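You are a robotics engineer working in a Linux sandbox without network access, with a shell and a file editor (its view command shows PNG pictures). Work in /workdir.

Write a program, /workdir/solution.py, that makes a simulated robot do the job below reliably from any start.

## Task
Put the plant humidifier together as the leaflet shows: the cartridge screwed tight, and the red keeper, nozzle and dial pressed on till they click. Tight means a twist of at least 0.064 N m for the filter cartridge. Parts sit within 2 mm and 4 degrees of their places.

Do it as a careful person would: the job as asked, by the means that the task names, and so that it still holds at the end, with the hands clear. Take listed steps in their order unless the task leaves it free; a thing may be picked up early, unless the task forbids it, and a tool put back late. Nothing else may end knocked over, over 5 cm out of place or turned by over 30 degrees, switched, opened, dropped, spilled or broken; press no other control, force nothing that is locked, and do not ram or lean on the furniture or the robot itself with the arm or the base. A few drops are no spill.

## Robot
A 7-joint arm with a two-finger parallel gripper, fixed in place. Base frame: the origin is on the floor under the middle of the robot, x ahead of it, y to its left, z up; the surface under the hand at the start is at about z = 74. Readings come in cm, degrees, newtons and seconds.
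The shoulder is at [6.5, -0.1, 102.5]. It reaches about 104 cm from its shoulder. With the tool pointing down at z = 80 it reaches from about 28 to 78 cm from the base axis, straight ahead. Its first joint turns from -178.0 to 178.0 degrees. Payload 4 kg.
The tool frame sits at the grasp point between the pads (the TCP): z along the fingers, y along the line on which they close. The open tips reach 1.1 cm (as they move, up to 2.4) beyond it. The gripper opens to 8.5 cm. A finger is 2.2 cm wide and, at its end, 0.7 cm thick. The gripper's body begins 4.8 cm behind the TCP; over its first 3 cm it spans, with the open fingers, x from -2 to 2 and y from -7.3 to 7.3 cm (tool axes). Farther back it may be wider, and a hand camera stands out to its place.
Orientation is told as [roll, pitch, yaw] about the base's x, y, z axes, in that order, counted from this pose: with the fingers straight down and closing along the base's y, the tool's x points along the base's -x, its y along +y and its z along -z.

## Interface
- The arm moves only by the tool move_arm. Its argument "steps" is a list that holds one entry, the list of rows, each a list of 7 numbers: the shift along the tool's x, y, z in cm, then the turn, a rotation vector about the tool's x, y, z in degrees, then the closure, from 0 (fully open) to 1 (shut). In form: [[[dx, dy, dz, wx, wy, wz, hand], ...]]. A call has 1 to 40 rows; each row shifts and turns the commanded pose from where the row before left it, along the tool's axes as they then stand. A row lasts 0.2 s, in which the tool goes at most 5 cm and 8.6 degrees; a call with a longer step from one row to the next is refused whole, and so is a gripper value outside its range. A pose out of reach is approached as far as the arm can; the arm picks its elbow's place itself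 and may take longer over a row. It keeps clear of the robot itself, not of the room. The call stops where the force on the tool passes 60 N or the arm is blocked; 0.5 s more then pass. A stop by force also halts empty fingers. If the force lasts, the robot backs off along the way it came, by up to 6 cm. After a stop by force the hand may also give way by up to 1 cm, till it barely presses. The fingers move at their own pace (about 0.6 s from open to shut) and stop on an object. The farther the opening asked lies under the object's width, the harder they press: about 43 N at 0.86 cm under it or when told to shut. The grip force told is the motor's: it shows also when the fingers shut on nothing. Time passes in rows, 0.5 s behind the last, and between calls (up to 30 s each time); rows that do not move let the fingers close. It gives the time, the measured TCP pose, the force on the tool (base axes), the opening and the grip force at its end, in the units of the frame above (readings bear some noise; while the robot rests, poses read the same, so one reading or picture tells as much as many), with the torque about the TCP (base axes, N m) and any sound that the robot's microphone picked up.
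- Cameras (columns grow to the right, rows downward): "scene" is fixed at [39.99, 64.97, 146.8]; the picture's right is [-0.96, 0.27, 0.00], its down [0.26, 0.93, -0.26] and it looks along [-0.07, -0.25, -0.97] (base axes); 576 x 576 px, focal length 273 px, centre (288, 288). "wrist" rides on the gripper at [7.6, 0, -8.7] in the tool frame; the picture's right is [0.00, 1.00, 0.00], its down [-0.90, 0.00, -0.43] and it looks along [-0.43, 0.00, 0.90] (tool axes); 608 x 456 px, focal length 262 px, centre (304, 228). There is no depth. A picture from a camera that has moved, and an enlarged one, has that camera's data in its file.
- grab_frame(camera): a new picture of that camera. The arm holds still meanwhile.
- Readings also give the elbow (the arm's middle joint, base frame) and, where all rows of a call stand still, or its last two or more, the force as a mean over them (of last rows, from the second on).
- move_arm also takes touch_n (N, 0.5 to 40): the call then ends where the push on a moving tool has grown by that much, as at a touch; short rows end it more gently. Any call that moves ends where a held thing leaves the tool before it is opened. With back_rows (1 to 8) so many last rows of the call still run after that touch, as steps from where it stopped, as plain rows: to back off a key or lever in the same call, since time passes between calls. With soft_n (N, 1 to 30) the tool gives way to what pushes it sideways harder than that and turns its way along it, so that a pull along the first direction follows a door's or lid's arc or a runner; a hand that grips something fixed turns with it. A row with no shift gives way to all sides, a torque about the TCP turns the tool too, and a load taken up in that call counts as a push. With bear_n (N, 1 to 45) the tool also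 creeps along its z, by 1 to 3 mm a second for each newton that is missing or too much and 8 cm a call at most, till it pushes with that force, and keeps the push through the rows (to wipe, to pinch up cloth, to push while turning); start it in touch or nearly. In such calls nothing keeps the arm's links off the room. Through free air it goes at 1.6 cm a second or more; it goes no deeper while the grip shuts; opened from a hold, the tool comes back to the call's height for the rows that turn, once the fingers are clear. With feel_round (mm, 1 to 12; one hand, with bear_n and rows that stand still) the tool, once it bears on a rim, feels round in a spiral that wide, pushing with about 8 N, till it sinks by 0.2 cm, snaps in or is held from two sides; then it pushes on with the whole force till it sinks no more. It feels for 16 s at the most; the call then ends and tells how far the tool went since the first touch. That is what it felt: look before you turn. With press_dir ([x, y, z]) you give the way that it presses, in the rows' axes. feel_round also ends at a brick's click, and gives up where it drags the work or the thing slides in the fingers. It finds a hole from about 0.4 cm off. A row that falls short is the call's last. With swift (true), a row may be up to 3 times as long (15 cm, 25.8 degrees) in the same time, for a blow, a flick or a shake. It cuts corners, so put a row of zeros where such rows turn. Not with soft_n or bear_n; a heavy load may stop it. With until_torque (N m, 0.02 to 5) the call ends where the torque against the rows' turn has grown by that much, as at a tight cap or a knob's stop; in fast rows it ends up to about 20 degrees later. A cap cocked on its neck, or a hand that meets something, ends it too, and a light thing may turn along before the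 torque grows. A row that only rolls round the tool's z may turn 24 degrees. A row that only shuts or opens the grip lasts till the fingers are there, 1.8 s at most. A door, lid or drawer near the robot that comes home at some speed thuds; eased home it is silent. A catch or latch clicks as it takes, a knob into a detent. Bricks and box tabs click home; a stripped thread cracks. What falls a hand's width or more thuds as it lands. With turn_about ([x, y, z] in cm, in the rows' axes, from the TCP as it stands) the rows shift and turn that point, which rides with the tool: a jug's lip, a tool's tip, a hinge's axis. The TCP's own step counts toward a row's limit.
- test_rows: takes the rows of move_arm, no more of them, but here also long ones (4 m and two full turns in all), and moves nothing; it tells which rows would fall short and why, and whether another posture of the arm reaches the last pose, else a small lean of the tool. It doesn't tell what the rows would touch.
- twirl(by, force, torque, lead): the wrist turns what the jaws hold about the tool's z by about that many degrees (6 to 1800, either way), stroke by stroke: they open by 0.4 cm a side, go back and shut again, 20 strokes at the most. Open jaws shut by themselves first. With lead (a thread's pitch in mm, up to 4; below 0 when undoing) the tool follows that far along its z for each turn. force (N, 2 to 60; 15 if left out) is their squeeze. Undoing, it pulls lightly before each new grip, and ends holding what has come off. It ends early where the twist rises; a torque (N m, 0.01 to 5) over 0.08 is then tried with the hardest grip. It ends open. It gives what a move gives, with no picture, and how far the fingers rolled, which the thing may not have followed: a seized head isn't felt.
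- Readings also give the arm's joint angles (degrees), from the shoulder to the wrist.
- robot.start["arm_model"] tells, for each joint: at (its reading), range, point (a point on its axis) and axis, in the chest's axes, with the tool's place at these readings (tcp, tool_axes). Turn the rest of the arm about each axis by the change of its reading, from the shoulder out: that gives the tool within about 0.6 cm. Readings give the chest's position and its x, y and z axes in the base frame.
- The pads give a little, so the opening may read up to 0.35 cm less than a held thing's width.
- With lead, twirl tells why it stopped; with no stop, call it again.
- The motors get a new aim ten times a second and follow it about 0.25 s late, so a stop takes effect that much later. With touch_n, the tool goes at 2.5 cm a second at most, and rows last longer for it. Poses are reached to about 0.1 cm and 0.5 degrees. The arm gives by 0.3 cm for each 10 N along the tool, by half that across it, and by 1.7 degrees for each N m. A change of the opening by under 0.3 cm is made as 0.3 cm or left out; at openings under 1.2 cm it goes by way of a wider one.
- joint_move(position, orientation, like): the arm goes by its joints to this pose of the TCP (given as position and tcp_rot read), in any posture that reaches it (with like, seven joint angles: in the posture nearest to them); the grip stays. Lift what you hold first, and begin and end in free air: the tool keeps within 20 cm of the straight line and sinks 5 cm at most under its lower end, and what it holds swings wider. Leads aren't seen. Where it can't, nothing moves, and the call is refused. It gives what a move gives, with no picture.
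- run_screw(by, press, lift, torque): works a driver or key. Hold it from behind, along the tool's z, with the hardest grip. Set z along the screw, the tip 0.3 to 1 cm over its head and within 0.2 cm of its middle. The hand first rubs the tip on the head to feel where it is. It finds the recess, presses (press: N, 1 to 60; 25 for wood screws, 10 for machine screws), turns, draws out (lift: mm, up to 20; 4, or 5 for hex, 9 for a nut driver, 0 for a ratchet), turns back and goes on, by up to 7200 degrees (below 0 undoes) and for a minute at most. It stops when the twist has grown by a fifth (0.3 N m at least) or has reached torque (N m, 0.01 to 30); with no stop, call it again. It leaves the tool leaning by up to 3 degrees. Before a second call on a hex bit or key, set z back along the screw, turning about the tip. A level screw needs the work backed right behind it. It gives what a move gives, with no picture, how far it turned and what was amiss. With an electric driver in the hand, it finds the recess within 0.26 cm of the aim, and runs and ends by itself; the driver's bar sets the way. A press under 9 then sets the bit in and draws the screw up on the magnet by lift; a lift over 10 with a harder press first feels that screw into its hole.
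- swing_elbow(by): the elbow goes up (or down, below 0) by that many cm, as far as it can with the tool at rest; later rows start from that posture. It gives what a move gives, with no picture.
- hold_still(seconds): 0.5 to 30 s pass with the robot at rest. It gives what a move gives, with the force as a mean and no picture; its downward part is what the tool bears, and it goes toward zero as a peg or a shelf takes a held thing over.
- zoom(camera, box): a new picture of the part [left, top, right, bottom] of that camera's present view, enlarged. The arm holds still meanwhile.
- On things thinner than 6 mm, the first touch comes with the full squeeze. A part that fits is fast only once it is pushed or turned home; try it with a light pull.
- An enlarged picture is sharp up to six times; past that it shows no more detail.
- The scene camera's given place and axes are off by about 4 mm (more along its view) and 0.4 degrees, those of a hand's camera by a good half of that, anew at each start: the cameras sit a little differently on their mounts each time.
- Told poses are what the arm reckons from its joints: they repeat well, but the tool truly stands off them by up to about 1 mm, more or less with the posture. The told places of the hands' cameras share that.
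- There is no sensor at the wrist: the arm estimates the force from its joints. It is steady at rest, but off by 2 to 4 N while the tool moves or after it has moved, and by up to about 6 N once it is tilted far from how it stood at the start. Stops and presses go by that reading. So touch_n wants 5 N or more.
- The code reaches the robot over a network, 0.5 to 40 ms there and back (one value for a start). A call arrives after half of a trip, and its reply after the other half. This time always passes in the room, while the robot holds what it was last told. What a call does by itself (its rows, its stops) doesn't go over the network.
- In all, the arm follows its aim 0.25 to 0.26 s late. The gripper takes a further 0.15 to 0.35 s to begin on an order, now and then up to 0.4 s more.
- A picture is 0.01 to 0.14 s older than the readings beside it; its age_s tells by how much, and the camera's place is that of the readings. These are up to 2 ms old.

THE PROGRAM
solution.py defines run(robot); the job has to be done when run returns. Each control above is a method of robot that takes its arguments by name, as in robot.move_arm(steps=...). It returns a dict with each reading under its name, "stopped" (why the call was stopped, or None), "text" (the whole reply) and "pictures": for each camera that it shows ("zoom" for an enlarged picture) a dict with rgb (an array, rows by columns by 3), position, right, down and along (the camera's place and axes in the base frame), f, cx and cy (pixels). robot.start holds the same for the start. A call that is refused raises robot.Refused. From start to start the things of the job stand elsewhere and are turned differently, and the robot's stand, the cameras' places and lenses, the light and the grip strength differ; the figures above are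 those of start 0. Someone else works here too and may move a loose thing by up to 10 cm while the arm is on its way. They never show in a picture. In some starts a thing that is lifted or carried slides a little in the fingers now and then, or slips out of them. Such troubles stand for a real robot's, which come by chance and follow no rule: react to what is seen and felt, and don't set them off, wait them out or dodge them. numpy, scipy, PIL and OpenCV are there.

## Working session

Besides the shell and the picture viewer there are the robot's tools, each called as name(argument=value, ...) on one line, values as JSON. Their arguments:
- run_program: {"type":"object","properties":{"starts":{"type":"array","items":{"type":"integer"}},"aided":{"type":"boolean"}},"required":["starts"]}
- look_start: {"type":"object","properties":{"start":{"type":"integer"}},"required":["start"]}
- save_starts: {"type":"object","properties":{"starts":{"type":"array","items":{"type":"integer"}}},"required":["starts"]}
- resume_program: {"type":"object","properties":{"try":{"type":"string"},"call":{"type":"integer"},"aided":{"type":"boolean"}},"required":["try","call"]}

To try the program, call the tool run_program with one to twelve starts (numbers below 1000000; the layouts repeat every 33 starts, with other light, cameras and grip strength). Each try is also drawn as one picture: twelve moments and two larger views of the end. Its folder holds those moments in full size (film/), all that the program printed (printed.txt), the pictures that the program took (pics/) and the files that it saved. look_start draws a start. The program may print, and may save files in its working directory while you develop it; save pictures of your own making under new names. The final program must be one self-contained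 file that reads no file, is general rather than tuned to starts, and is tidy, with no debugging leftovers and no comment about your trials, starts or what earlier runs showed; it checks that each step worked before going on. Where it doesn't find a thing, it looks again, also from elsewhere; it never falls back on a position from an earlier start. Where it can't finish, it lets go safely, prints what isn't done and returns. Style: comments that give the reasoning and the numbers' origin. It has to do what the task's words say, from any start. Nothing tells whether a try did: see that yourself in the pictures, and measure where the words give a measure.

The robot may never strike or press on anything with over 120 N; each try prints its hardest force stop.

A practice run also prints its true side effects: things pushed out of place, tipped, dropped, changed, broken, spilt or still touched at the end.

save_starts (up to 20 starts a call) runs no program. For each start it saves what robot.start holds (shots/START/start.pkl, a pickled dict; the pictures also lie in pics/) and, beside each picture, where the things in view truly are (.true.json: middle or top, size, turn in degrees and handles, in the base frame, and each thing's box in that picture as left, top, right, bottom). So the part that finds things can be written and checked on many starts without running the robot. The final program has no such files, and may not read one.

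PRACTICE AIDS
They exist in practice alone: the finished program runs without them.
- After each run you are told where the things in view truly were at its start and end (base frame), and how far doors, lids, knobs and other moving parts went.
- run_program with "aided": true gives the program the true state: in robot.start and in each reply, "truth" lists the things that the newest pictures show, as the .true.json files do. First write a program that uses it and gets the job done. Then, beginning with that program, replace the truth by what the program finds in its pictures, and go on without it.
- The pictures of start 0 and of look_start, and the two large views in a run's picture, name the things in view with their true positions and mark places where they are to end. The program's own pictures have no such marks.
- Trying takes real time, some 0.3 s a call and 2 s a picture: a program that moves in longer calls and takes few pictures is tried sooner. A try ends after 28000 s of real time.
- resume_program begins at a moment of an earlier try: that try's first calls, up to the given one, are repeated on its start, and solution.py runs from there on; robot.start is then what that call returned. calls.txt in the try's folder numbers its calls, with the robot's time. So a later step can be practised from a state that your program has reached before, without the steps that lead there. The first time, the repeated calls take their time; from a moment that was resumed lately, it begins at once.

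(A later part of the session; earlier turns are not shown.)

View /workdir/v/leaf.png

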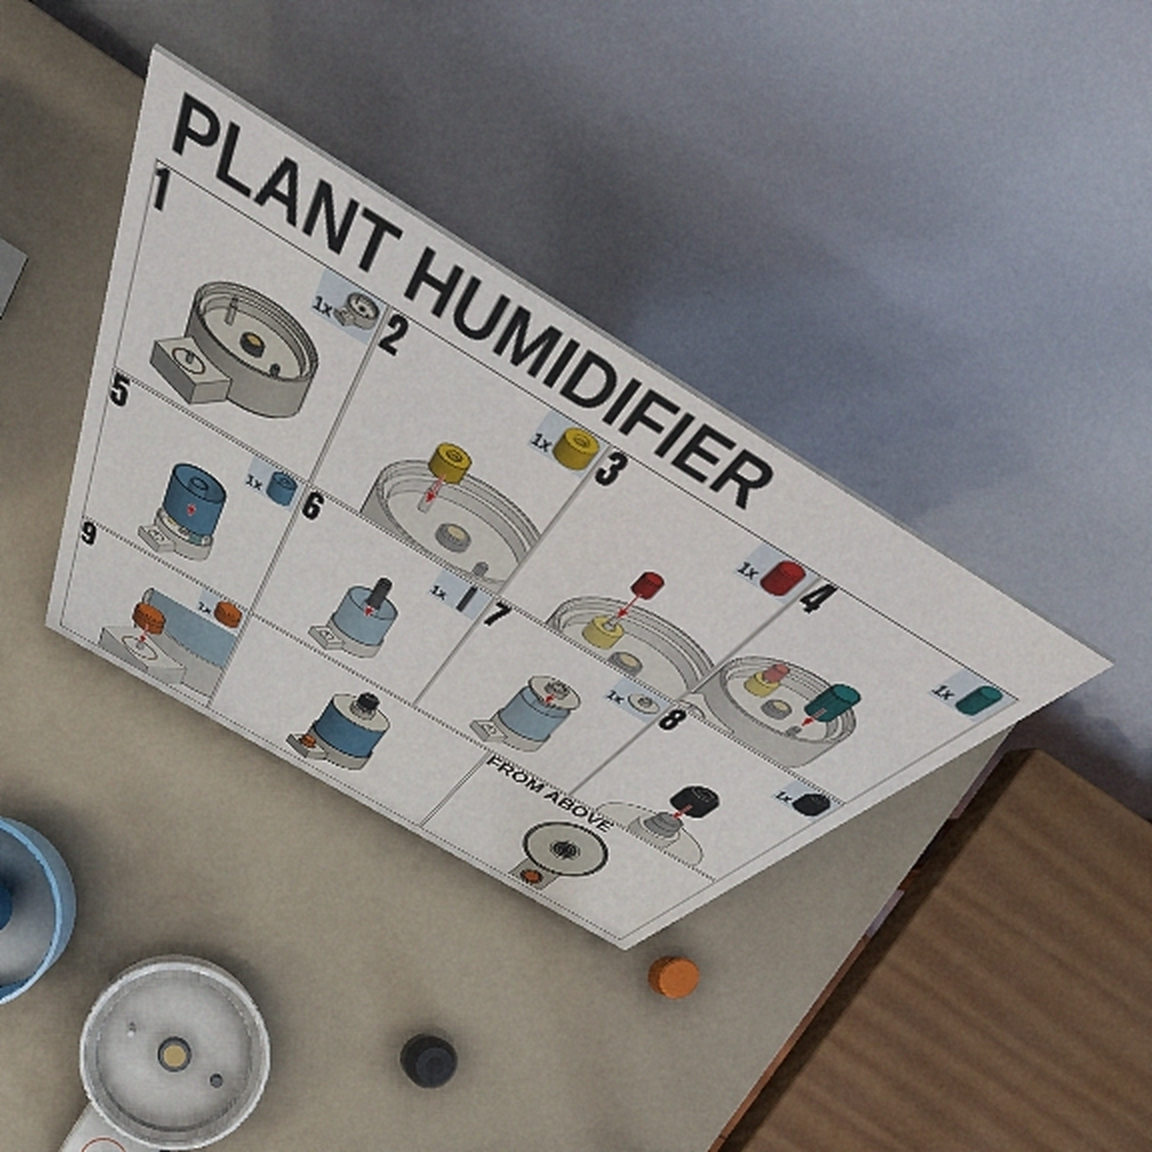

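View /workdir/v/leafs.png

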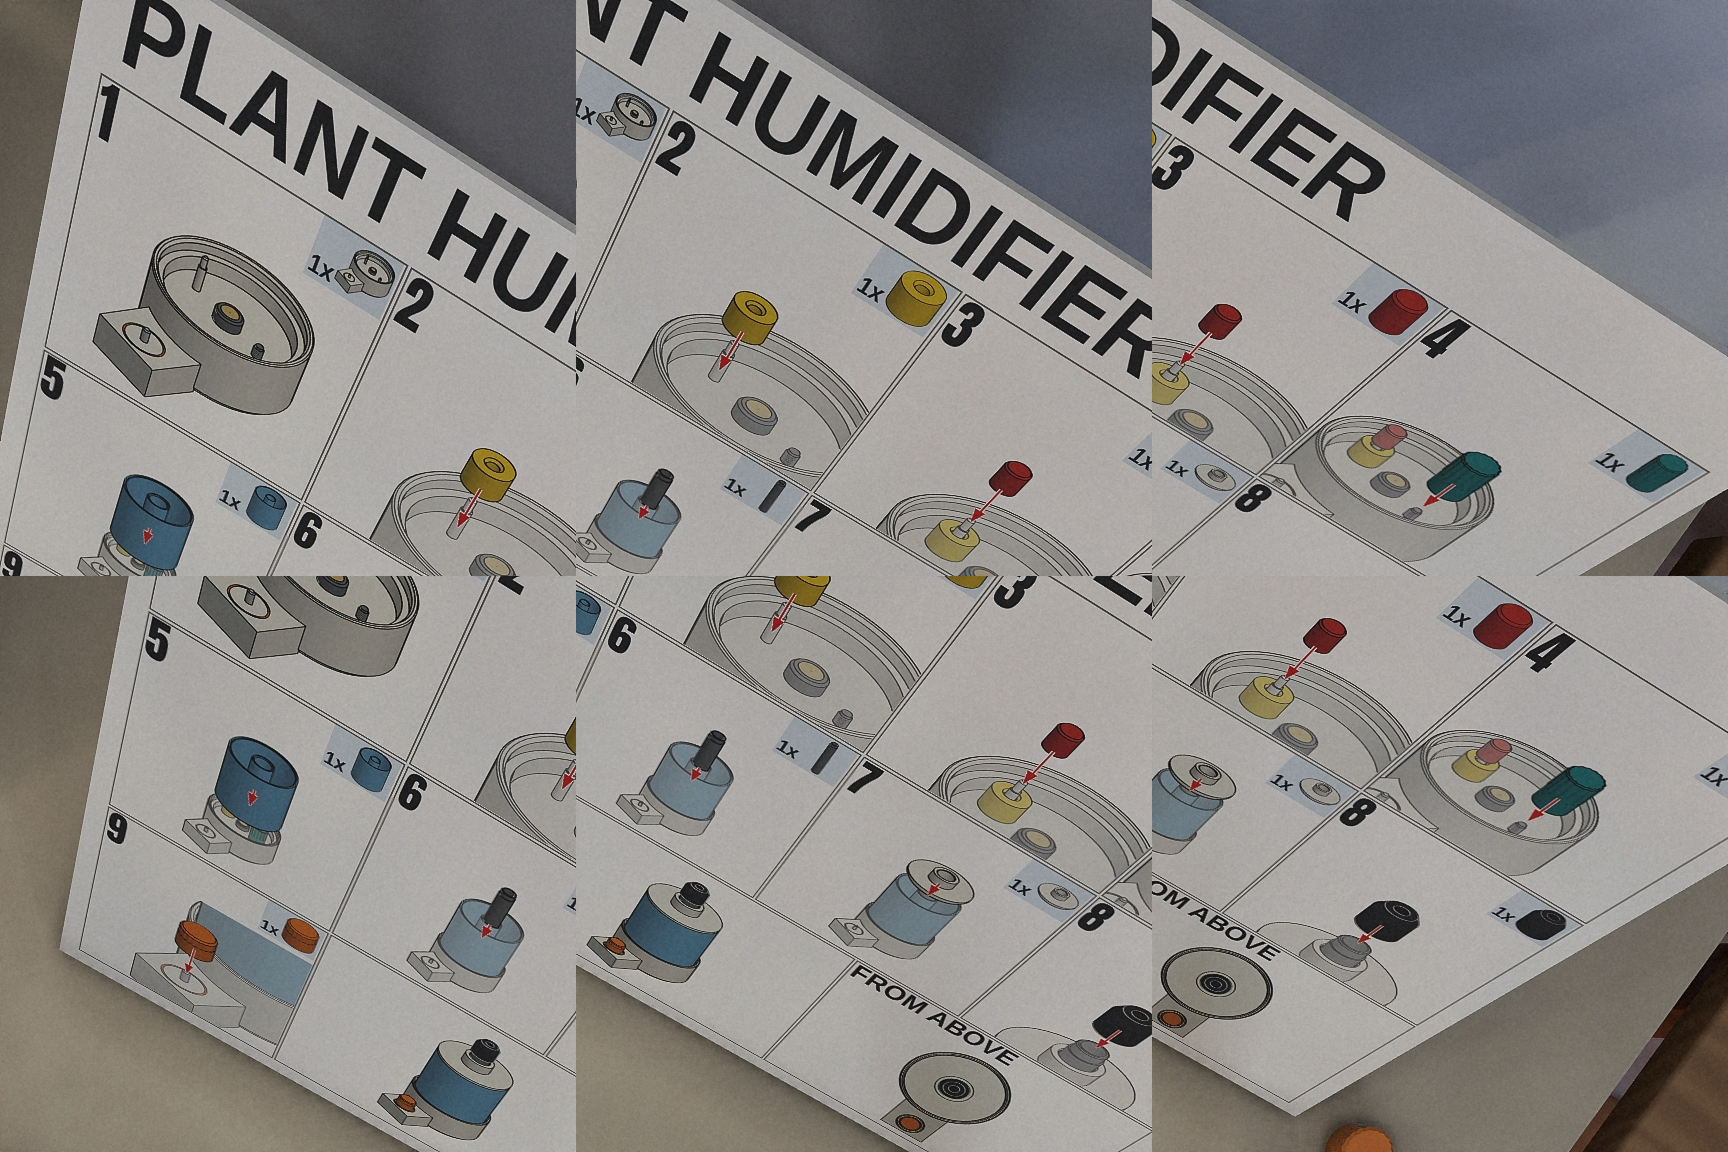

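View /workdir/v/parts.png

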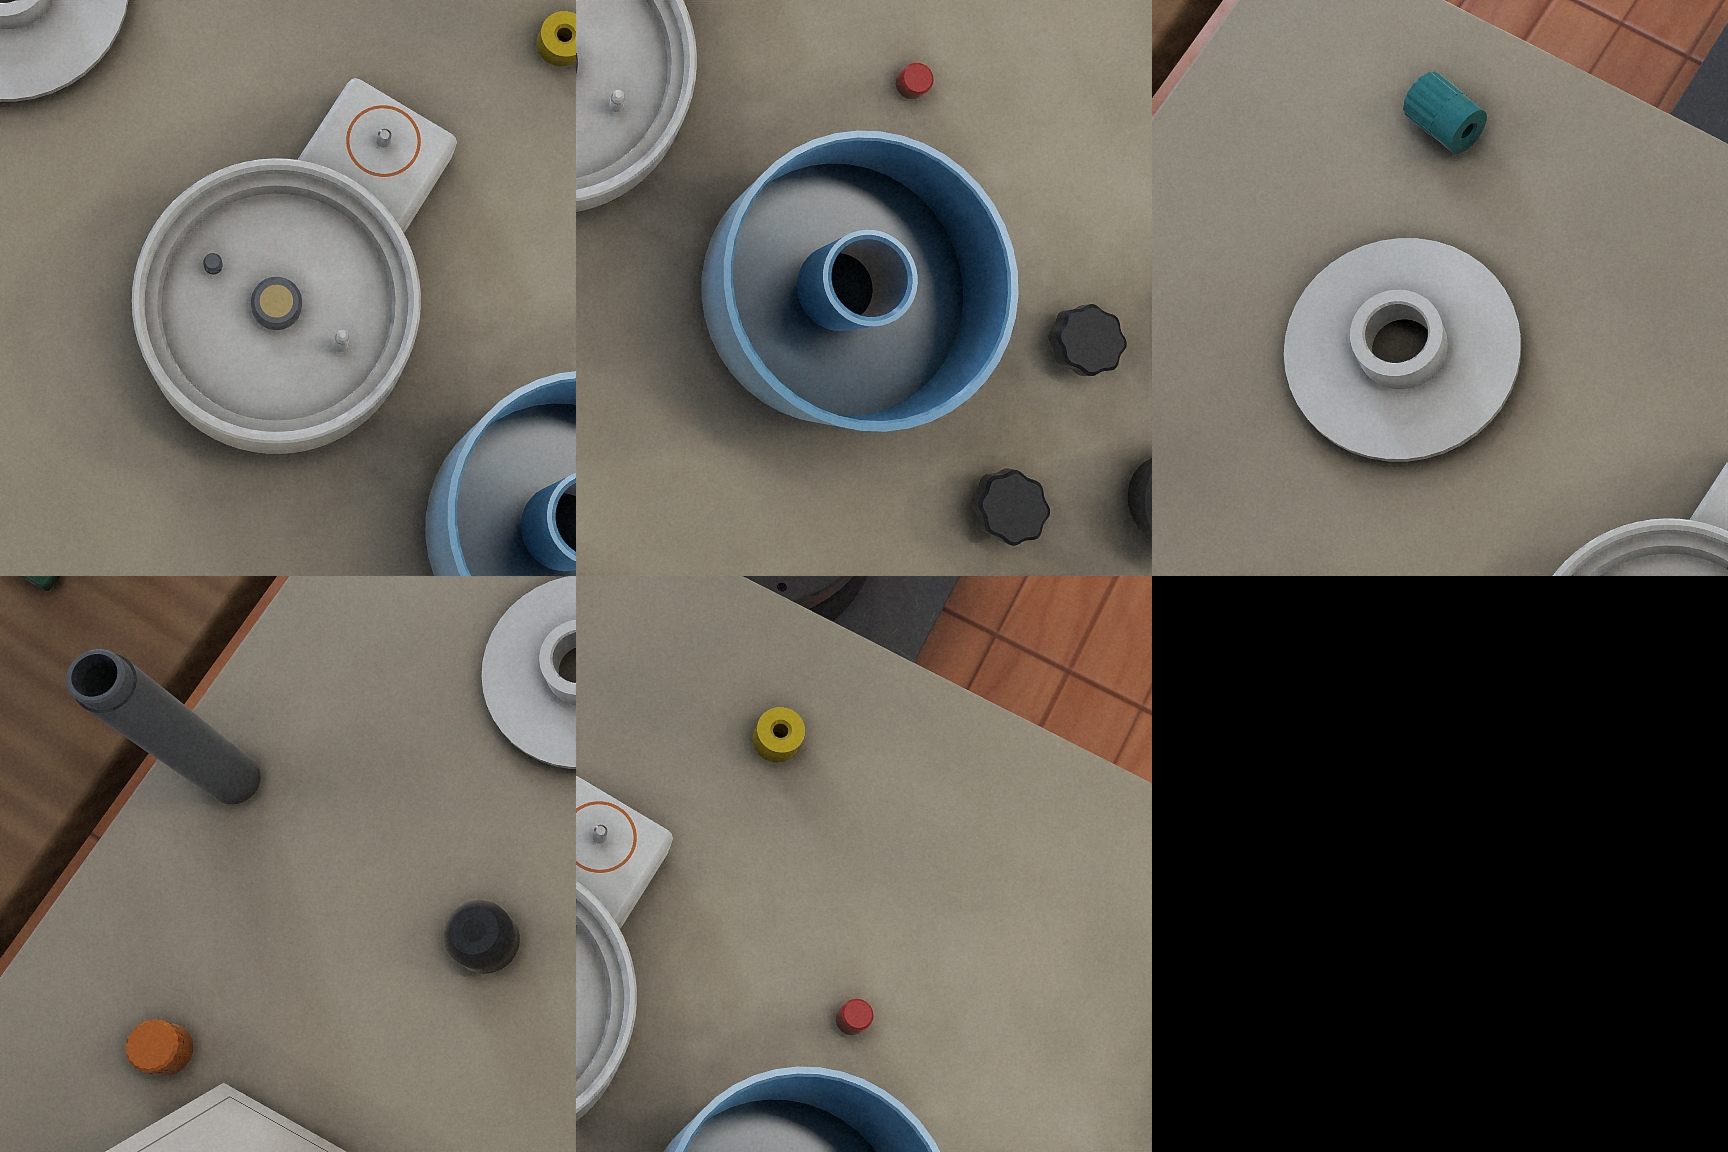

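```bash
cd /workdir && cat > t1.py <<'EOF'
import json,pickle,numpy as np
names=['humidifier base','float ring','float keeper','filter cartridge','humidifier tank','mist pipe','tank lid','mist nozzle','mist dial']
for s in range(20):
    T={}
    for c in ['scene','wrist']:
        for t in json.load(open(f'shots/{s}/pics/000_{c}.true.json'))['things']:
            T[t['name']+('' if t['name'] in names else str(t['centre']))]=t
    st=pickle.load(open(f'shots/{s}/start.pkl','rb'))
    print(s,st['position'],st['tcp_rot'],st['joint angles'],st['chest position'],'cam',st['pictures']['scene']['position'],round(st['pictures']['scene']['f']),round(st['pictures']['wrist']['f']))
    for n in names:
        t=T.get(n)
        if t is None: print('   ',n,'MISSING');continue
        print('   %-17s'%n,t['centre'],t['size'],t['yaw'],t['tilt'],t['foot_top_z'],'r=%.0f'%np.hypot(t['centre'][0]-6,t['centre'][1]))
    print('    others',sorted(set(v['name'] for k,v in T.items() if v['name'] not in names)))
EOF
python3 t1.py | head -230
```

```text
0 [14.77, 43.57, 100.96] [0.1, 0.0, 0.0] [77.4, 20.3, -1.4, 88.2, 0.5, 71.3, 101.1] [-0.02, 0.01, 102.48] cam [ 39.99  64.97 146.8 ] 273 262
   humidifier base   [35.5, 51.0, 77.0] [12.0, 16.8, 6.0] -48.0 0 [74.0, 80.0] r=59
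   float ring        [21.0, 43.7, 74.7] [2.2, 2.1, 1.4] -84.0 0 [74.0, 75.4] r=46
   float keeper      [21.9, 57.1, 74.7] [1.4, 1.4, 1.4] 119.0 0 [74.0, 75.4] r=59
   filter cartridge  [40.3, 23.3, 75.3] [2.6, 2.6, 3.2] 123.0 90 [74.0, 76.6] r=41
   humidifier tank   [28.3, 64.7, 79.0] [11.0, 11.0, 10.0] 41.0 0 [74.0, 84.0] r=68
   mist pipe         [64.3, 35.1, 81.5] [2.8, 2.8, 15.0] 152.0 0 [74.0, 89.0] r=68
   tank lid          [45.0, 34.4, 75.4] [11.0, 11.0, 2.8] 16.0 0 [74.0, 76.8] r=52
   mist nozzle       [53.3, 47.1, 75.3] [3.4, 3.4, 2.7] -151.0 0 [74.0, 76.7] r=67
   mist dial         [69.9, 48.2, 74.9] [2.6, 2.6, 1.8] -4.0 0 [74.0, 75.8] r=80
    others ['heat sink', 'lamp shade', 'light module', 'thumb knob']
1 [26.87, 37.29, 102.34] [0.0, 0.1, 0.0] [60.3, 17.6, -0.4, 89.6, 0.1, 72.9, 119.3] [0.01, -0.01, 102.47] cam [ 40.02  64.94 146.82] 284 262
   humidifier base   [54.2, 38.2, 77.0] [12.0, 16.8, 6.0] 134.0 0 [74.0, 80.0] r=62
   float ring        [37.1, 37.4, 74.7] [2.2, 2.1, 1.4] 131.0 0 [74.0, 75.4] r=49
   float keeper      [43.3, 58.5, 74.7] [1.4, 1.4, 1.4] 51.0 0 [74.0, 75.4] r=69
   filter cartridge  [35.2, 27.2, 75.3] [2.6, 2.6, 3.2] -109.0 90 [74.0, 76.6] r=40
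   humidifier tank   [41.9, 45.9, 79.0] [11.0, 11.0, 10.0] 146.0 0 [74.0, 84.0] r=58
   mist pipe         [75.5, 35.0, 81.5] [2.8, 2.8, 15.0] 138.0 0 [74.0, 89.0] r=78
   tank lid          [59.0, 18.2, 75.4] [11.0, 11.0, 2.8] -127.0 0 [74.0, 76.8] r=56
   mist nozzle       [62.4, 32.3, 75.3] [3.4, 3.4, 2.7] 160.0 0 [74.0, 76.7] r=65
   mist dial         [51.4, 23.4, 74.9] [2.6, 2.6, 1.8] 137.0 0 [74.0, 75.8] r=51
    others ['heat sink', 'lamp shade', 'light module', 'thumb knob']
2 [47.66, 26.11, 101.02] [0.0, 0.0, 0.0] [21.8, 27.7, -16.4, 78.1, 7.8, 75.3, 141.6] [-0.01, -0.0, 102.47] cam [ 40.01  49.97 130.8 ] 193 262
   humidifier base   [43.1, 50.1, 77.0] [12.0, 16.8, 6.0] -45.0 0 [74.0, 80.0] r=62
   float ring        [38.9, 36.6, 74.7] [2.2, 2.1, 1.4] -81.0 0 [74.0, 75.4] r=49
   float keeper      [39.3, 24.2, 74.7] [1.4, 1.4, 1.4] -5.0 0 [74.0, 75.4] r=41
   filter cartridge  [33.7, 42.6, 75.3] [2.6, 2.6, 3.2] -49.0 90 [74.0, 76.6] r=51
   humidifier tank   [36.2, 63.3, 79.0] [11.0, 11.0, 10.0] -128.0 0 [74.0, 84.0] r=70
   mist pipe         [63.4, 41.1, 81.5] [2.8, 2.8, 15.0] 116.0 0 [74.0, 89.0] r=71
   tank lid          [46.9, 30.2, 75.4] [11.0, 11.0, 2.8] -131.0 0 [74.0, 76.8] r=51
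   mist nozzle       [27.2, 56.6, 75.3] [3.4, 3.4, 2.7] -104.0 0 [74.0, 76.7] r=60
   mist dial         [17.9, 41.1, 74.9] [2.6, 2.6, 1.8] -93.0 0 [74.0, 75.8] r=43
    others ['label holder', 'purple corm cup', 'purple name label', 'white corm cup', 'white name label']
3 [6.38, 37.1, 108.97] [0.0, 0.0, 0.0] [88.1, 8.1, -1.2, 89.6, 0.2, 82.2, 90.6] [0.01, 0.01, 102.48] cam [ 39.97  49.97 146.81] 248 262
   humidifier base   [27.7, 38.6, 77.0] [12.0, 16.8, 6.0] -134.0 0 [74.0, 80.0] r=44
   float ring        [57.3, 38.7, 74.7] [2.2, 2.1, 1.4] 49.0 0 [74.0, 75.4] r=64
   float keeper      [34.6, 23.2, 74.7] [1.4, 1.4, 1.4] -121.0 0 [74.0, 75.4] r=37
   filter cartridge  [39.4, 26.6, 75.3] [2.6, 2.6, 3.2] 133.0 90 [74.0, 76.6] r=43
   humidifier tank   [42.6, 42.5, 79.0] [11.0, 11.0, 10.0] -136.0 0 [74.0, 84.0] r=56
   mist pipe         [62.2, 18.3, 81.5] [2.8, 2.8, 15.0] 133.0 0 [74.0, 89.0] r=59
   tank lid          [55.0, 26.4, 75.4] [11.0, 11.0, 2.8] -129.0 0 [74.0, 76.8] r=56
   mist nozzle       [65.9, 32.6, 75.3] [3.4, 3.4, 2.7] 42.0 0 [74.0, 76.7] r=68
   mist dial         [43.7, 19.1, 74.9] [2.6, 2.6, 1.8] -69.0 0 [74.0, 75.8] r=42
    others ['heat sink', 'light module', 'thumb knob']
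4 [27.61, 36.76, 101.97] [0.0, 0.0, 0.0] [58.6, 17.6, -1.0, 90.3, 0.3, 72.1, 120.3] [-0.01, -0.01, 102.49] cam [ 22.03  65.   146.81] 218 262
   humidifier base   [59.1, 40.4, 77.0] [12.0, 16.8, 6.0] -55.0 0 [74.0, 80.0] r=67
   float ring        [47.4, 32.1, 74.7] [2.2, 2.1, 1.4] 11.0 0 [74.0, 75.4] r=52
   float keeper      [48.8, 25.0, 74.7] [1.4, 1.4, 1.4] 151.0 0 [74.0, 75.4] r=50
   filter cartridge  [39.1, 40.7, 75.3] [2.6, 2.6, 3.2] -57.0 90 [74.0, 76.6] r=52
   humidifier tank   [44.0, 51.6, 79.0] [11.0, 11.0, 10.0] 37.0 0 [74.0, 84.0] r=64
   mist pipe         [78.8, 39.3, 81.5] [2.8, 2.8, 15.0] 164.0 0 [74.0, 89.0] r=83
   tank lid          [70.1, 22.1, 75.4] [11.0, 11.0, 2.8] 27.0 0 [74.0, 76.8] r=68
   mist nozzle       [55.7, 17.6, 75.3] [3.4, 3.4, 2.7] -159.0 0 [74.0, 76.7] r=53
   mist dial         [73.0, 48.9, 74.9] [2.6, 2.6, 1.8] 161.0 0 [74.0, 75.8] r=83
    others ['heat sink', 'lamp shade', 'light module', 'thumb knob']
5 [43.41, 17.75, 103.88] [0.0, 0.0, 0.0] [-2.9, 19.4, -39.0, 89.0, 12.4, 76.0, 142.5] [-0.0, -0.0, 102.47] cam [ 22.03  64.93 146.77] 253 262
   humidifier base   [52.4, 40.1, 77.0] [12.0, 16.8, 6.0] -38.0 0 [74.0, 80.0] r=61
   float ring        [55.9, 15.6, 74.7] [2.2, 2.1, 1.4] -54.0 0 [74.0, 75.4] r=52
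   float keeper      [37.5, 34.5, 74.7] [1.4, 1.4, 1.4] -150.0 0 [74.0, 75.4] r=47
   filter cartridge  [42.9, 28.6, 75.3] [2.6, 2.6, 3.2] -168.0 90 [74.0, 76.6] r=47
   humidifier tank   [39.9, 58.1, 79.0] [11.0, 11.0, 10.0] 28.0 0 [74.0, 84.0] r=67
   mist pipe         [69.9, 38.6, 81.5] [2.8, 2.8, 15.0] 165.0 0 [74.0, 89.0] r=75
   tank lid          [62.1, 29.2, 75.4] [11.0, 11.0, 2.8] 133.0 0 [74.0, 76.8] r=63
   mist nozzle       [53.7, 23.9, 75.3] [3.4, 3.4, 2.7] -70.0 0 [74.0, 76.7] r=53
   mist dial         [28.9, 52.3, 74.9] [2.6, 2.6, 1.8] 93.0 0 [74.0, 75.8] r=57
    others ['white name label']
6 [32.84, 32.19, 104.99] [0.0, 0.0, -0.2] [48.2, 15.6, -2.3, 87.4, 0.6, 77.0, 129.2] [0.0, 0.0, 102.47] cam [ 40.02  64.94 130.77] 209 262
   humidifier base   [42.8, 45.4, 77.0] [12.0, 16.8, 6.0] -35.0 0 [74.0, 80.0] r=58
   float ring        [29.3, 47.6, 74.7] [2.2, 2.1, 1.4] -72.0 0 [74.0, 75.4] r=53
   float keeper      [43.3, 30.1, 74.7] [1.4, 1.4, 1.4] 36.0 0 [74.0, 75.4] r=48
   filter cartridge  [16.7, 59.1, 75.3] [2.6, 2.6, 3.2] 68.0 90 [74.0, 76.6] r=60
   humidifier tank   [33.3, 60.5, 79.0] [11.0, 11.0, 10.0] -60.0 0 [74.0, 84.0] r=66
   mist pipe         [62.0, 39.5, 81.5] [2.8, 2.8, 15.0] 134.0 0 [74.0, 89.0] r=69
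   tank lid          [52.5, 34.4, 75.4] [11.0, 11.0, 2.8] 135.0 0 [74.0, 76.8] r=58
   mist nozzle       [47.9, 24.5, 75.3] [3.4, 3.4, 2.7] 6.0 0 [74.0, 76.7] r=49
   mist dial         [33.6, 29.6, 74.9] [2.6, 2.6, 1.8] 27.0 0 [74.0, 75.8] r=40
    others []
7 [12.15, 44.34, 105.76] [0.0, 0.0, 0.0] [79.2, 19.3, -4.0, 80.8, 1.4, 80.0, 96.8] [-0.0, -0.01, 102.47] cam [ 22.02  64.95 146.76] 215 262
   humidifier base   [44.0, 39.4, 77.0] [12.0, 16.8, 6.0] -46.0 0 [74.0, 80.0] r=55
   float ring        [31.4, 29.5, 74.7] [2.2, 2.1, 1.4] 160.0 0 [74.0, 75.4] r=39
   float keeper      [58.0, 44.1, 74.7] [1.4, 1.4, 1.4] -7.0 0 [74.0, 75.4] r=68
   filter cartridge  [39.8, 47.8, 75.3] [2.6, 2.6, 3.2] -51.0 90 [74.0, 76.6] r=59
   humidifier tank   [29.2, 53.5, 79.0] [11.0, 11.0, 10.0] 84.0 0 [74.0, 84.0] r=58
   mist pipe         [67.6, 38.9, 81.5] [2.8, 2.8, 15.0] 110.0 0 [74.0, 89.0] r=73
   tank lid          [57.6, 28.3, 75.4] [11.0, 11.0, 2.8] 120.0 0 [74.0, 76.8] r=59
   mist nozzle       [74.6, 44.1, 75.3] [3.4, 3.4, 2.7] -25.0 0 [74.0, 76.7] r=82
   mist dial         [46.2, 25.2, 74.9] [2.6, 2.6, 1.8] 173.0 0 [74.0, 75.8] r=47
    others ['heat sink', 'lamp shade', 'light module', 'thumb knob']
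8 [45.96, 2.67, 105.13] [0.1, -0.1, -0.1] [-44.6, 44.8, -96.4, 89.1, 44.6, 95.0, 130.6] [-0.01, -0.0, 102.47] cam [  5.05  49.96 146.82] 242 262
   humidifier base   [52.1, 38.2, 77.0] [12.0, 16.8, 6.0] -18.0 0 [74.0, 80.0] r=60
   float ring        [30.6, 48.4, 74.7] [2.2, 2.1, 1.4] -111.0 0 [74.0, 75.4] r=54
   float keeper      [45.2, 14.4, 74.7] [1.4, 1.4, 1.4] 145.0 0 [74.0, 75.4] r=42
   filter cartridge  [17.0, 51.3, 75.3] [2.6, 2.6, 3.2] 152.0 90 [74.0, 76.6] r=52
   humidifier tank   [40.5, 60.4, 79.0] [11.0, 11.0, 10.0] -129.0 0 [74.0, 84.0] r=70
   mist pipe         [69.4, 27.1, 81.5] [2.8, 2.8, 15.0] 134.0 0 [74.0, 89.0] r=69
   tank lid          [59.8, 20.3, 75.4] [11.0, 11.0, 2.8] 151.0 0 [74.0, 76.8] r=58
   mist nozzle       [30.5, 36.9, 75.3] [3.4, 3.4, 2.7] 120.0 0 [74.0, 76.7] r=44
   mist dial         [40.0, 30.4, 74.9] [2.6, 2.6, 1.8] 60.0 0 [74.0, 75.8] r=46
    others ['label holder', 'purple corm cup', 'purple name label', 'white name label']
9 [54.24, 2.63, 100.3] [0.1, 0.1, -0.1] [-27.0, 35.1, -52.7, 79.8, 27.7, 78.6, 153.9] [-0.01, -0.0, 102.48] cam [  5.07  50.01 146.78] 236 262
   humidifier base   [42.6, 46.4, 77.0] [12.0, 16.8, 6.0] 144.0 0 [74.0, 80.0] r=59
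   float ring        [25.2, 48.9, 74.7] [2.2, 2.1, 1.4] -151.0 0 [74.0, 75.4] r=53
   float keeper      [13.7, 60.3, 74.7] [1.4, 1.4, 1.4] -103.0 0 [74.0, 75.4] r=61
   filter cartridge  [33.7, 30.1, 75.3] [2.6, 2.6, 3.2] -24.0 90 [74.0, 76.6] r=41
   humidifier tank   [32.4, 64.0, 79.0] [11.0, 11.0, 10.0] 31.0 0 [74.0, 84.0] r=69
   mist pipe         [69.1, 40.4, 81.5] [2.8, 2.8, 15.0] 142.0 0 [74.0, 89.0] r=75
   tank lid          [52.2, 34.3, 75.4] [11.0, 11.0, 2.8] 133.0 0 [74.0, 76.8] r=58
   mist nozzle       [40.5, 24.4, 75.3] [3.4, 3.4, 2.7] 133.0 0 [74.0, 76.7] r=42
   mist dial         [49.1, 22.2, 74.9] [2.6, 2.6, 1.8] 71.0 0 [74.0, 75.8] r=48
    others ['label holder', 'purple corm cup', 'purple name label', 'white corm cup', 'white name label']
10 [29.86, 34.96, 100.18] [0.0, 0.0, 0.0] [52.6, 18.2, -3.9, 93.1, 1.3, 68.8, 123.2] [0.01, -0.01, 102.48] cam [ 22.04  64.95 130.82] 295 262
   humidifier base   [48.0, 44.6, 77.0] [12.0, 16.8, 6.0] -36.0 0 [74.0, 80.0] r=61
   float ring        [33.3, 40.6, 74.7] [2.2, 2.1, 1.4] -15.0 0 [74.0, 75.4] r=49
   float keeper      [47.5, 23.5, 74.7] [1.4, 1.4, 1.4] -151.0 0 [74.0, 75.4] r=48
   filter cartridge  [56.7, 37.4, 75.3] [2.6, 2.6, 3.2] -140.0 90 [74.0, 76.6] r=63
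   humidifier tank   [36.8, 61.7, 79.0] [11.0, 11.0, 10.0] -117.0 0 [74.0, 84.0] r=69
   mist pipe         [69.4, 35.0, 81.5] [2.8, 2.8, 15.0] 104.0 0 [74.0, 89.0] r=72
   tank lid          [59.9, 26.6, 75.4] [11.0, 11.0, 2.8] -63.0 0 [74.0, 76.8] r=60
   mist nozzle       [63.6, 43.2, 75.3] [3.4, 3.4, 2.7] -164.0 0 [74.0, 76.7] r=72
   mist dial         [37.4, 35.1, 74.9] [2.6, 2.6, 1.8] 161.0 0 [74.0, 75.8] r=47
    others ['heat sink', 'thumb knob']
11 [32.07, 33.01, 102.17] [0.0, 0.0, 0.2] [50.1, 16.8, -2.0, 91.1, 0.6, 72.1, 128.0] [-0.0, 0.0, 102.48] cam [ 40.    64.95 130.82] 210 262
   humidifier base   [55.2, 46.7, 77.0] [12.0, 16.8, 6.0] -34.0 0 [74.0, 80.0] r=68
   float ring        [42.5, 29.3, 74.7] [2.2, 2.1, 1.4] 74.0 0 [74.0, 75.4] r=47
   float keeper      [48.8, 33.0, 74.7] [1.4, 1.4, 1.4] 21.0 0 [74.0, 75.4] r=54
   filter cartridge  [44.0, 36.4, 75.3] [2.6, 2.6, 3.2] -46.0 90 [74.0, 76.6] r=53
   humidifier tank   [36.0, 59.1, 79.0] [11.0, 11.0, 10.0] 58.0 0 [74.0, 84.0] r=66
   mist pipe         [67.5, 36.3, 81.5] [2.8, 2.8, 15.0] 168.0 0 [74.0, 89.0] r=71
   tank lid          [59.7, 28.7, 75.4] [11.0, 11.0, 2.8] -128.0 0 [74.0, 76.8] r=61
   mist nozzle       [69.8, 45.2, 75.3] [3.4, 3.4, 2.7] -149.0 0 [74.0, 76.7] r=78
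   mist dial         [35.1, 34.0, 74.9] [2.6, 2.6, 1.8] -2.0 0 [74.0, 75.8] r=45
    others []
12 [43.97, 13.47, 105.96] [0.0, 0.0, 0.0] [-23.4, 23.8, -63.0, 87.5, 21.4, 81.8, 139.2] [0.0, -0.01, 102.49] cam [ 22.04  49.97 146.76] 286 262
   humidifier base   [40.0, 39.3, 77.0] [12.0, 16.8, 6.0] -40.0 0 [74.0, 80.0] r=52
   float ring        [43.9, 27.5, 74.7] [2.2, 2.1, 1.4] 135.0 0 [74.0, 75.4] r=47
   float keeper      [27.2, 34.8, 74.7] [1.4, 1.4, 1.4] -112.0 0 [74.0, 75.4] r=41
   filter cartridge  [36.2, 18.7, 75.3] [2.6, 2.6, 3.2] -18.0 90 [74.0, 76.6] r=36
   humidifier tank   [26.4, 52.9, 79.0] [11.0, 11.0, 10.0] 160.0 0 [74.0, 84.0] r=57
   mist pipe         [55.3, 21.5, 81.5] [2.8, 2.8, 15.0] 157.0 0 [74.0, 89.0] r=54
   tank lid          [51.6, 31.6, 75.4] [11.0, 11.0, 2.8] 135.0 0 [74.0, 76.8] r=55
   mist nozzle       [47.6, 12.0, 75.3] [3.4, 3.4, 2.7] -158.0 0 [74.0, 76.7] r=43
   mist dial         [41.1, 16.1, 74.9] [2.6, 2.6, 1.8] -163.0 0 [74.0, 75.8] r=39
    others ['label holder', 'purple corm cup', 'purple name label', 'white name label']
13 [46.74, -4.99, 109.38] [0.0, -0.1, -0.1] [-53.7, 34.0, -83.6, 80.7, 33.9, 94.0, 154.1] [-0.01, -0.01, 102.48] cam [ 22.05  49.95 146.77] 231 262
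   humidifier base   [55.7, 37.1, 77.0] [12.0, 16.8, 6.0] -57.0 0 [74.0, 80.0] r=62
   float ring        [45.8, 22.0, 74.7] [2.2, 2.1, 1.4] 175.0 0 [74.0, 75.4] r=45
   float keeper      [58.1, 16.9, 74.7] [1.4, 1.4, 1.4] -179.0 0 [74.0, 75.4] r=55
   filter cartridge  [32.8, 34.1, 75.3] [2.6, 2.6, 3.2] -134.0 90 [74.0, 76.6] r=43
   humidifier tank   [37.0, 52.2, 79.0] [11.0, 11.0, 10.0] -116.0 0 [74.0, 84.0] r=61
   mist pipe         [79.6, 33.8, 81.5] [2.8, 2.8, 15.0] 151.0 0 [74.0, 89.0] r=81
   tank lid          [67.8, 26.3, 75.4] [11.0, 11.0, 2.8] 133.0 0 [74.0, 76.8] r=67
   mist nozzle       [64.3, 15.0, 75.3] [3.4, 3.4, 2.7] -150.0 0 [74.0, 76.7] r=60
   mist dial         [44.4, 41.4, 74.9] [2.6, 2.6, 1.8] 32.0 0 [74.0, 75.8] r=56
    others []
14 [14.99, 43.47, 101.7] [0.0, 0.0, 0.0] [75.2, 20.1, -4.3, 87.2, 1.5, 72.6, 100.4] [-0.01, 0.02, 102.47] cam [ 39.99  64.96 146.76] 252 262
   humidifier base   [33.0, 44.6, 77.0] [12.0, 16.8, 6.0] -43.0 0 [74.0, 80.0] r=52
   float ring        [51.1, 46.4, 74.7] [2.2, 2.1, 1.4] 54.0 0 [74.0, 75.4] r=65
   float keeper      [37.1, 33.8, 74.7] [1.4, 1.4, 1.4] -14.0 0 [74.0, 75.4] r=46
   filter cartridge  [25.9, 27.9, 75.3] [2.6, 2.6, 3.2] -168.0 90 [74.0, 76.6] r=34
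   humidifier tank   [19.6, 54.1, 79.0] [11.0, 11.0, 10.0] -83.0 0 [74.0, 84.0] r=56
   mist pipe         [58.9, 41.3, 81.5] [2.8, 2.8, 15.0] 164.0 0 [74.0, 89.0] r=67
   tank lid          [47.2, 30.4, 75.4] [11.0, 11.0, 2.8] 131.0 0 [74.0, 76.8] r=51
   mist nozzle       [37.8, 22.8, 75.3] [3.4, 3.4, 2.7] 23.0 0 [74.0, 76.7] r=39
   mist dial         [48.0, 57.1, 74.9] [2.6, 2.6, 1.8] 145.0 0 [74.0, 75.8] r=71
    others ['heat sink', 'lamp shade', 'light module', 'thumb knob']
15 [41.92, 18.82, 106.45] [0.0, 0.1, -0.1] [2.0, 16.5, -34.3, 86.7, 9.3, 79.8, 143.1] [0.01, -0.01, 102.47] cam [ 40.04 -49.91 130.84] 291 262
   humidifier base   [62.6, 22.5, 77.0] [12.0, 16.8, 6.0] -169.0 0 [74.0, 80.0] r=61
   float ring        [39.4, -13.3, 74.7] [2.2, 2.1, 1.4] 173.0 0 [74.0, 75.4] r=36
   float keeper      [40.7, -4.0, 74.7] [1.4, 1.4, 1.4] 93.0 0 [74.0, 75.4] r=35
   filter cartridge  [40.0, 19.5, 75.3] [2.6, 2.6, 3.2] 39.0 90 [74.0, 76.6] r=39
   humidifier tank   [44.1, 34.3, 79.0] [11.0, 11.0, 10.0] 126.0 0 [74.0, 84.0] r=51
   mist pipe         [64.4, -3.4, 81.5] [2.8, 2.8, 15.0] 94.0 0 [74.0, 89.0] r=58
   tank lid          [50.3, -10.9, 75.4] [11.0, 11.0, 2.8] 107.0 0 [74.0, 76.8] r=46
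   mist nozzle       [42.1, 11.4, 75.3] [3.4, 3.4, 2.7] 148.0 0 [74.0, 76.7] r=38
   mist dial         [61.3, -8.4, 74.9] [2.6, 2.6, 1.8] 65.0 0 [74.0, 75.8] r=56
    others ['heat sink', 'thumb knob']
16 [28.77, 35.85, 108.41] [0.0, 0.0, 0.0] [58.8, 15.4, 2.0, 81.3, -0.6, 83.2, 123.2] [-0.0, -0.0, 102.48] cam [ 40.    64.94 130.82] 193 262
   humidifier base   [42.0, 43.2, 77.0] [12.0, 16.8, 6.0] 136.0 0 [74.0, 80.0] r=56
   float ring        [28.8, 54.5, 74.7] [2.2, 2.1, 1.4] -64.0 0 [74.0, 75.4] r=59
   float keeper      [40.0, 29.3, 74.7] [1.4, 1.4, 1.4] 8.0 0 [74.0, 75.4] r=45
   filter cartridge  [23.3, 45.7, 75.3] [2.6, 2.6, 3.2] -142.0 90 [74.0, 76.6] r=49
   humidifier tank   [35.1, 63.1, 79.0] [11.0, 11.0, 10.0] 49.0 0 [74.0, 84.0] r=69
   mist pipe         [58.0, 46.6, 81.5] [2.8, 2.8, 15.0] 132.0 0 [74.0, 89.0] r=70
   tank lid          [54.2, 34.2, 75.4] [11.0, 11.0, 2.8] 112.0 0 [74.0, 76.8] r=59
   mist nozzle       [46.6, 26.2, 75.3] [3.4, 3.4, 2.7] 44.0 0 [74.0, 76.7] r=48
   mist dial         [55.2, 51.5, 74.9] [2.6, 2.6, 1.8] 168.0 0 [74.0, 75.8] r=71
    others []
17 [28.1, 36.37, 109.82] [0.0, 0.1, 0.1] [60.4, 15.4, 2.6, 78.8, -0.8, 85.9, 122.3] [-0.01, -0.02, 102.48] cam [ 40.    64.93 130.82] 203 262
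   humidifier base   [51.4, 43.4, 77.0] [12.0, 16.8, 6.0] -38.0 0 [74.0, 80.0] r=63
   float ring        [56.0, 10.4, 74.7] [2.2, 2.1, 1.4] -51.0 0 [74.0, 75.4] r=51
   float keeper      [34.2, 43.6, 74.7] [1.4, 1.4, 1.4] -163.0 0 [74.0, 75.4] r=52
   filter cartridge  [27.6, 44.5, 75.3] [2.6, 2.6, 3.2] -158.0 90 [74.0, 76.6] r=49
   humidifier tank   [39.1, 57.5, 79.0] [11.0, 11.0, 10.0] 152.0 0 [74.0, 84.0] r=66
   mist pipe         [71.7, 34.2, 81.5] [2.8, 2.8, 15.0] 144.0 0 [74.0, 89.0] r=74
   tank lid          [56.6, 24.9, 75.4] [11.0, 11.0, 2.8] 40.0 0 [74.0, 76.8] r=56
   mist nozzle       [45.8, 29.2, 75.3] [3.4, 3.4, 2.7] -103.0 0 [74.0, 76.7] r=49
   mist dial         [68.1, 29.9, 74.9] [2.6, 2.6, 1.8] 152.0 0 [74.0, 75.8] r=69
    others ['heat sink']
18 [10.97, 44.6, 107.11] [0.1, 0.0, 0.1] [88.7, 18.9, 7.6, 78.9, -2.5, 82.3, 99.0] [-0.01, 0.02, 102.5] cam [ 39.97  49.96 146.76] 259 262
   humidifier base   [42.1, 37.6, 77.0] [12.0, 16.8, 6.0] -42.0 0 [74.0, 80.0] r=52
   float ring        [47.3, 26.6, 74.7] [2.2, 2.1, 1.4] 48.0 0 [74.0, 75.4] r=49
   float keeper      [34.4, 28.7, 74.7] [1.4, 1.4, 1.4] -34.0 0 [74.0, 75.4] r=40
   filter cartridge  [25.0, 40.2, 75.3] [2.6, 2.6, 3.2] 69.0 90 [74.0, 76.6] r=44
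   humidifier tank   [32.5, 57.2, 79.0] [11.0, 11.0, 10.0] -46.0 0 [74.0, 84.0] r=63
   mist pipe         [66.4, 39.8, 81.5] [2.8, 2.8, 15.0] 170.0 0 [74.0, 89.0] r=72
   tank lid          [56.2, 30.1, 75.4] [11.0, 11.0, 2.8] 130.0 0 [74.0, 76.8] r=59
   mist nozzle       [49.4, 18.2, 75.3] [3.4, 3.4, 2.7] 90.0 0 [74.0, 76.7] r=47
   mist dial         [57.1, 51.2, 74.9] [2.6, 2.6, 1.8] 9.0 0 [74.0, 75.8] r=72
    others ['heat sink', 'lamp shade', 'light module', 'thumb knob']
19 [14.22, 39.71, 99.14] [0.0, 0.0, 0.1] [76.2, 16.4, -2.5, 97.5, 0.7, 66.1, 101.2] [0.01, 0.01, 102.47] cam [ 22.    64.95 146.81] 217 262
   humidifier base   [51.7, 49.4, 77.0] [12.0, 16.8, 6.0] -27.0 0 [74.0, 80.0] r=67
   float ring        [29.1, 55.5, 74.7] [2.2, 2.1, 1.4] 96.0 0 [74.0, 75.4] r=60
   float keeper      [30.8, 46.6, 74.7] [1.4, 1.4, 1.4] 74.0 0 [74.0, 75.4] r=53
   filter cartridge  [36.2, 43.3, 75.3] [2.6, 2.6, 3.2] -96.0 90 [74.0, 76.6] r=53
   humidifier tank   [40.5, 66.4, 79.0] [11.0, 11.0, 10.0] 9.0 0 [74.0, 84.0] r=75
   mist pipe         [73.8, 42.7, 81.5] [2.8, 2.8, 15.0] 125.0 0 [74.0, 89.0] r=80
   tank lid          [61.9, 36.9, 75.4] [11.0, 11.0, 2.8] -142.0 0 [74.0, 76.8] r=67
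   mist nozzle       [49.3, 27.7, 75.3] [3.4, 3.4, 2.7] 55.0 0 [74.0, 76.7] r=51
   mist dial         [39.3, 36.5, 74.9] [2.6, 2.6, 1.8] 86.0 0 [74.0, 75.8] r=49
    others ['heat sink', 'light module', 'thumb knob']
```

```bash
cd /workdir && python3 -c "
from PIL import Image
import pickle
for k in range(0,20,6):
    W=Image.new('RGB',(576*3,576*2))
    for i in range(6):
        if k+i>=20: break
        st=pickle.load(open(f'shots/{k+i}/start.pkl','rb'))
        W.paste(Image.fromarray(st['pictures']['scene']['rgb']),((i%3)*576,(i//3)*576))
    W.save(f'v/sc{k}.png')
"
```

```text
(no output)
```

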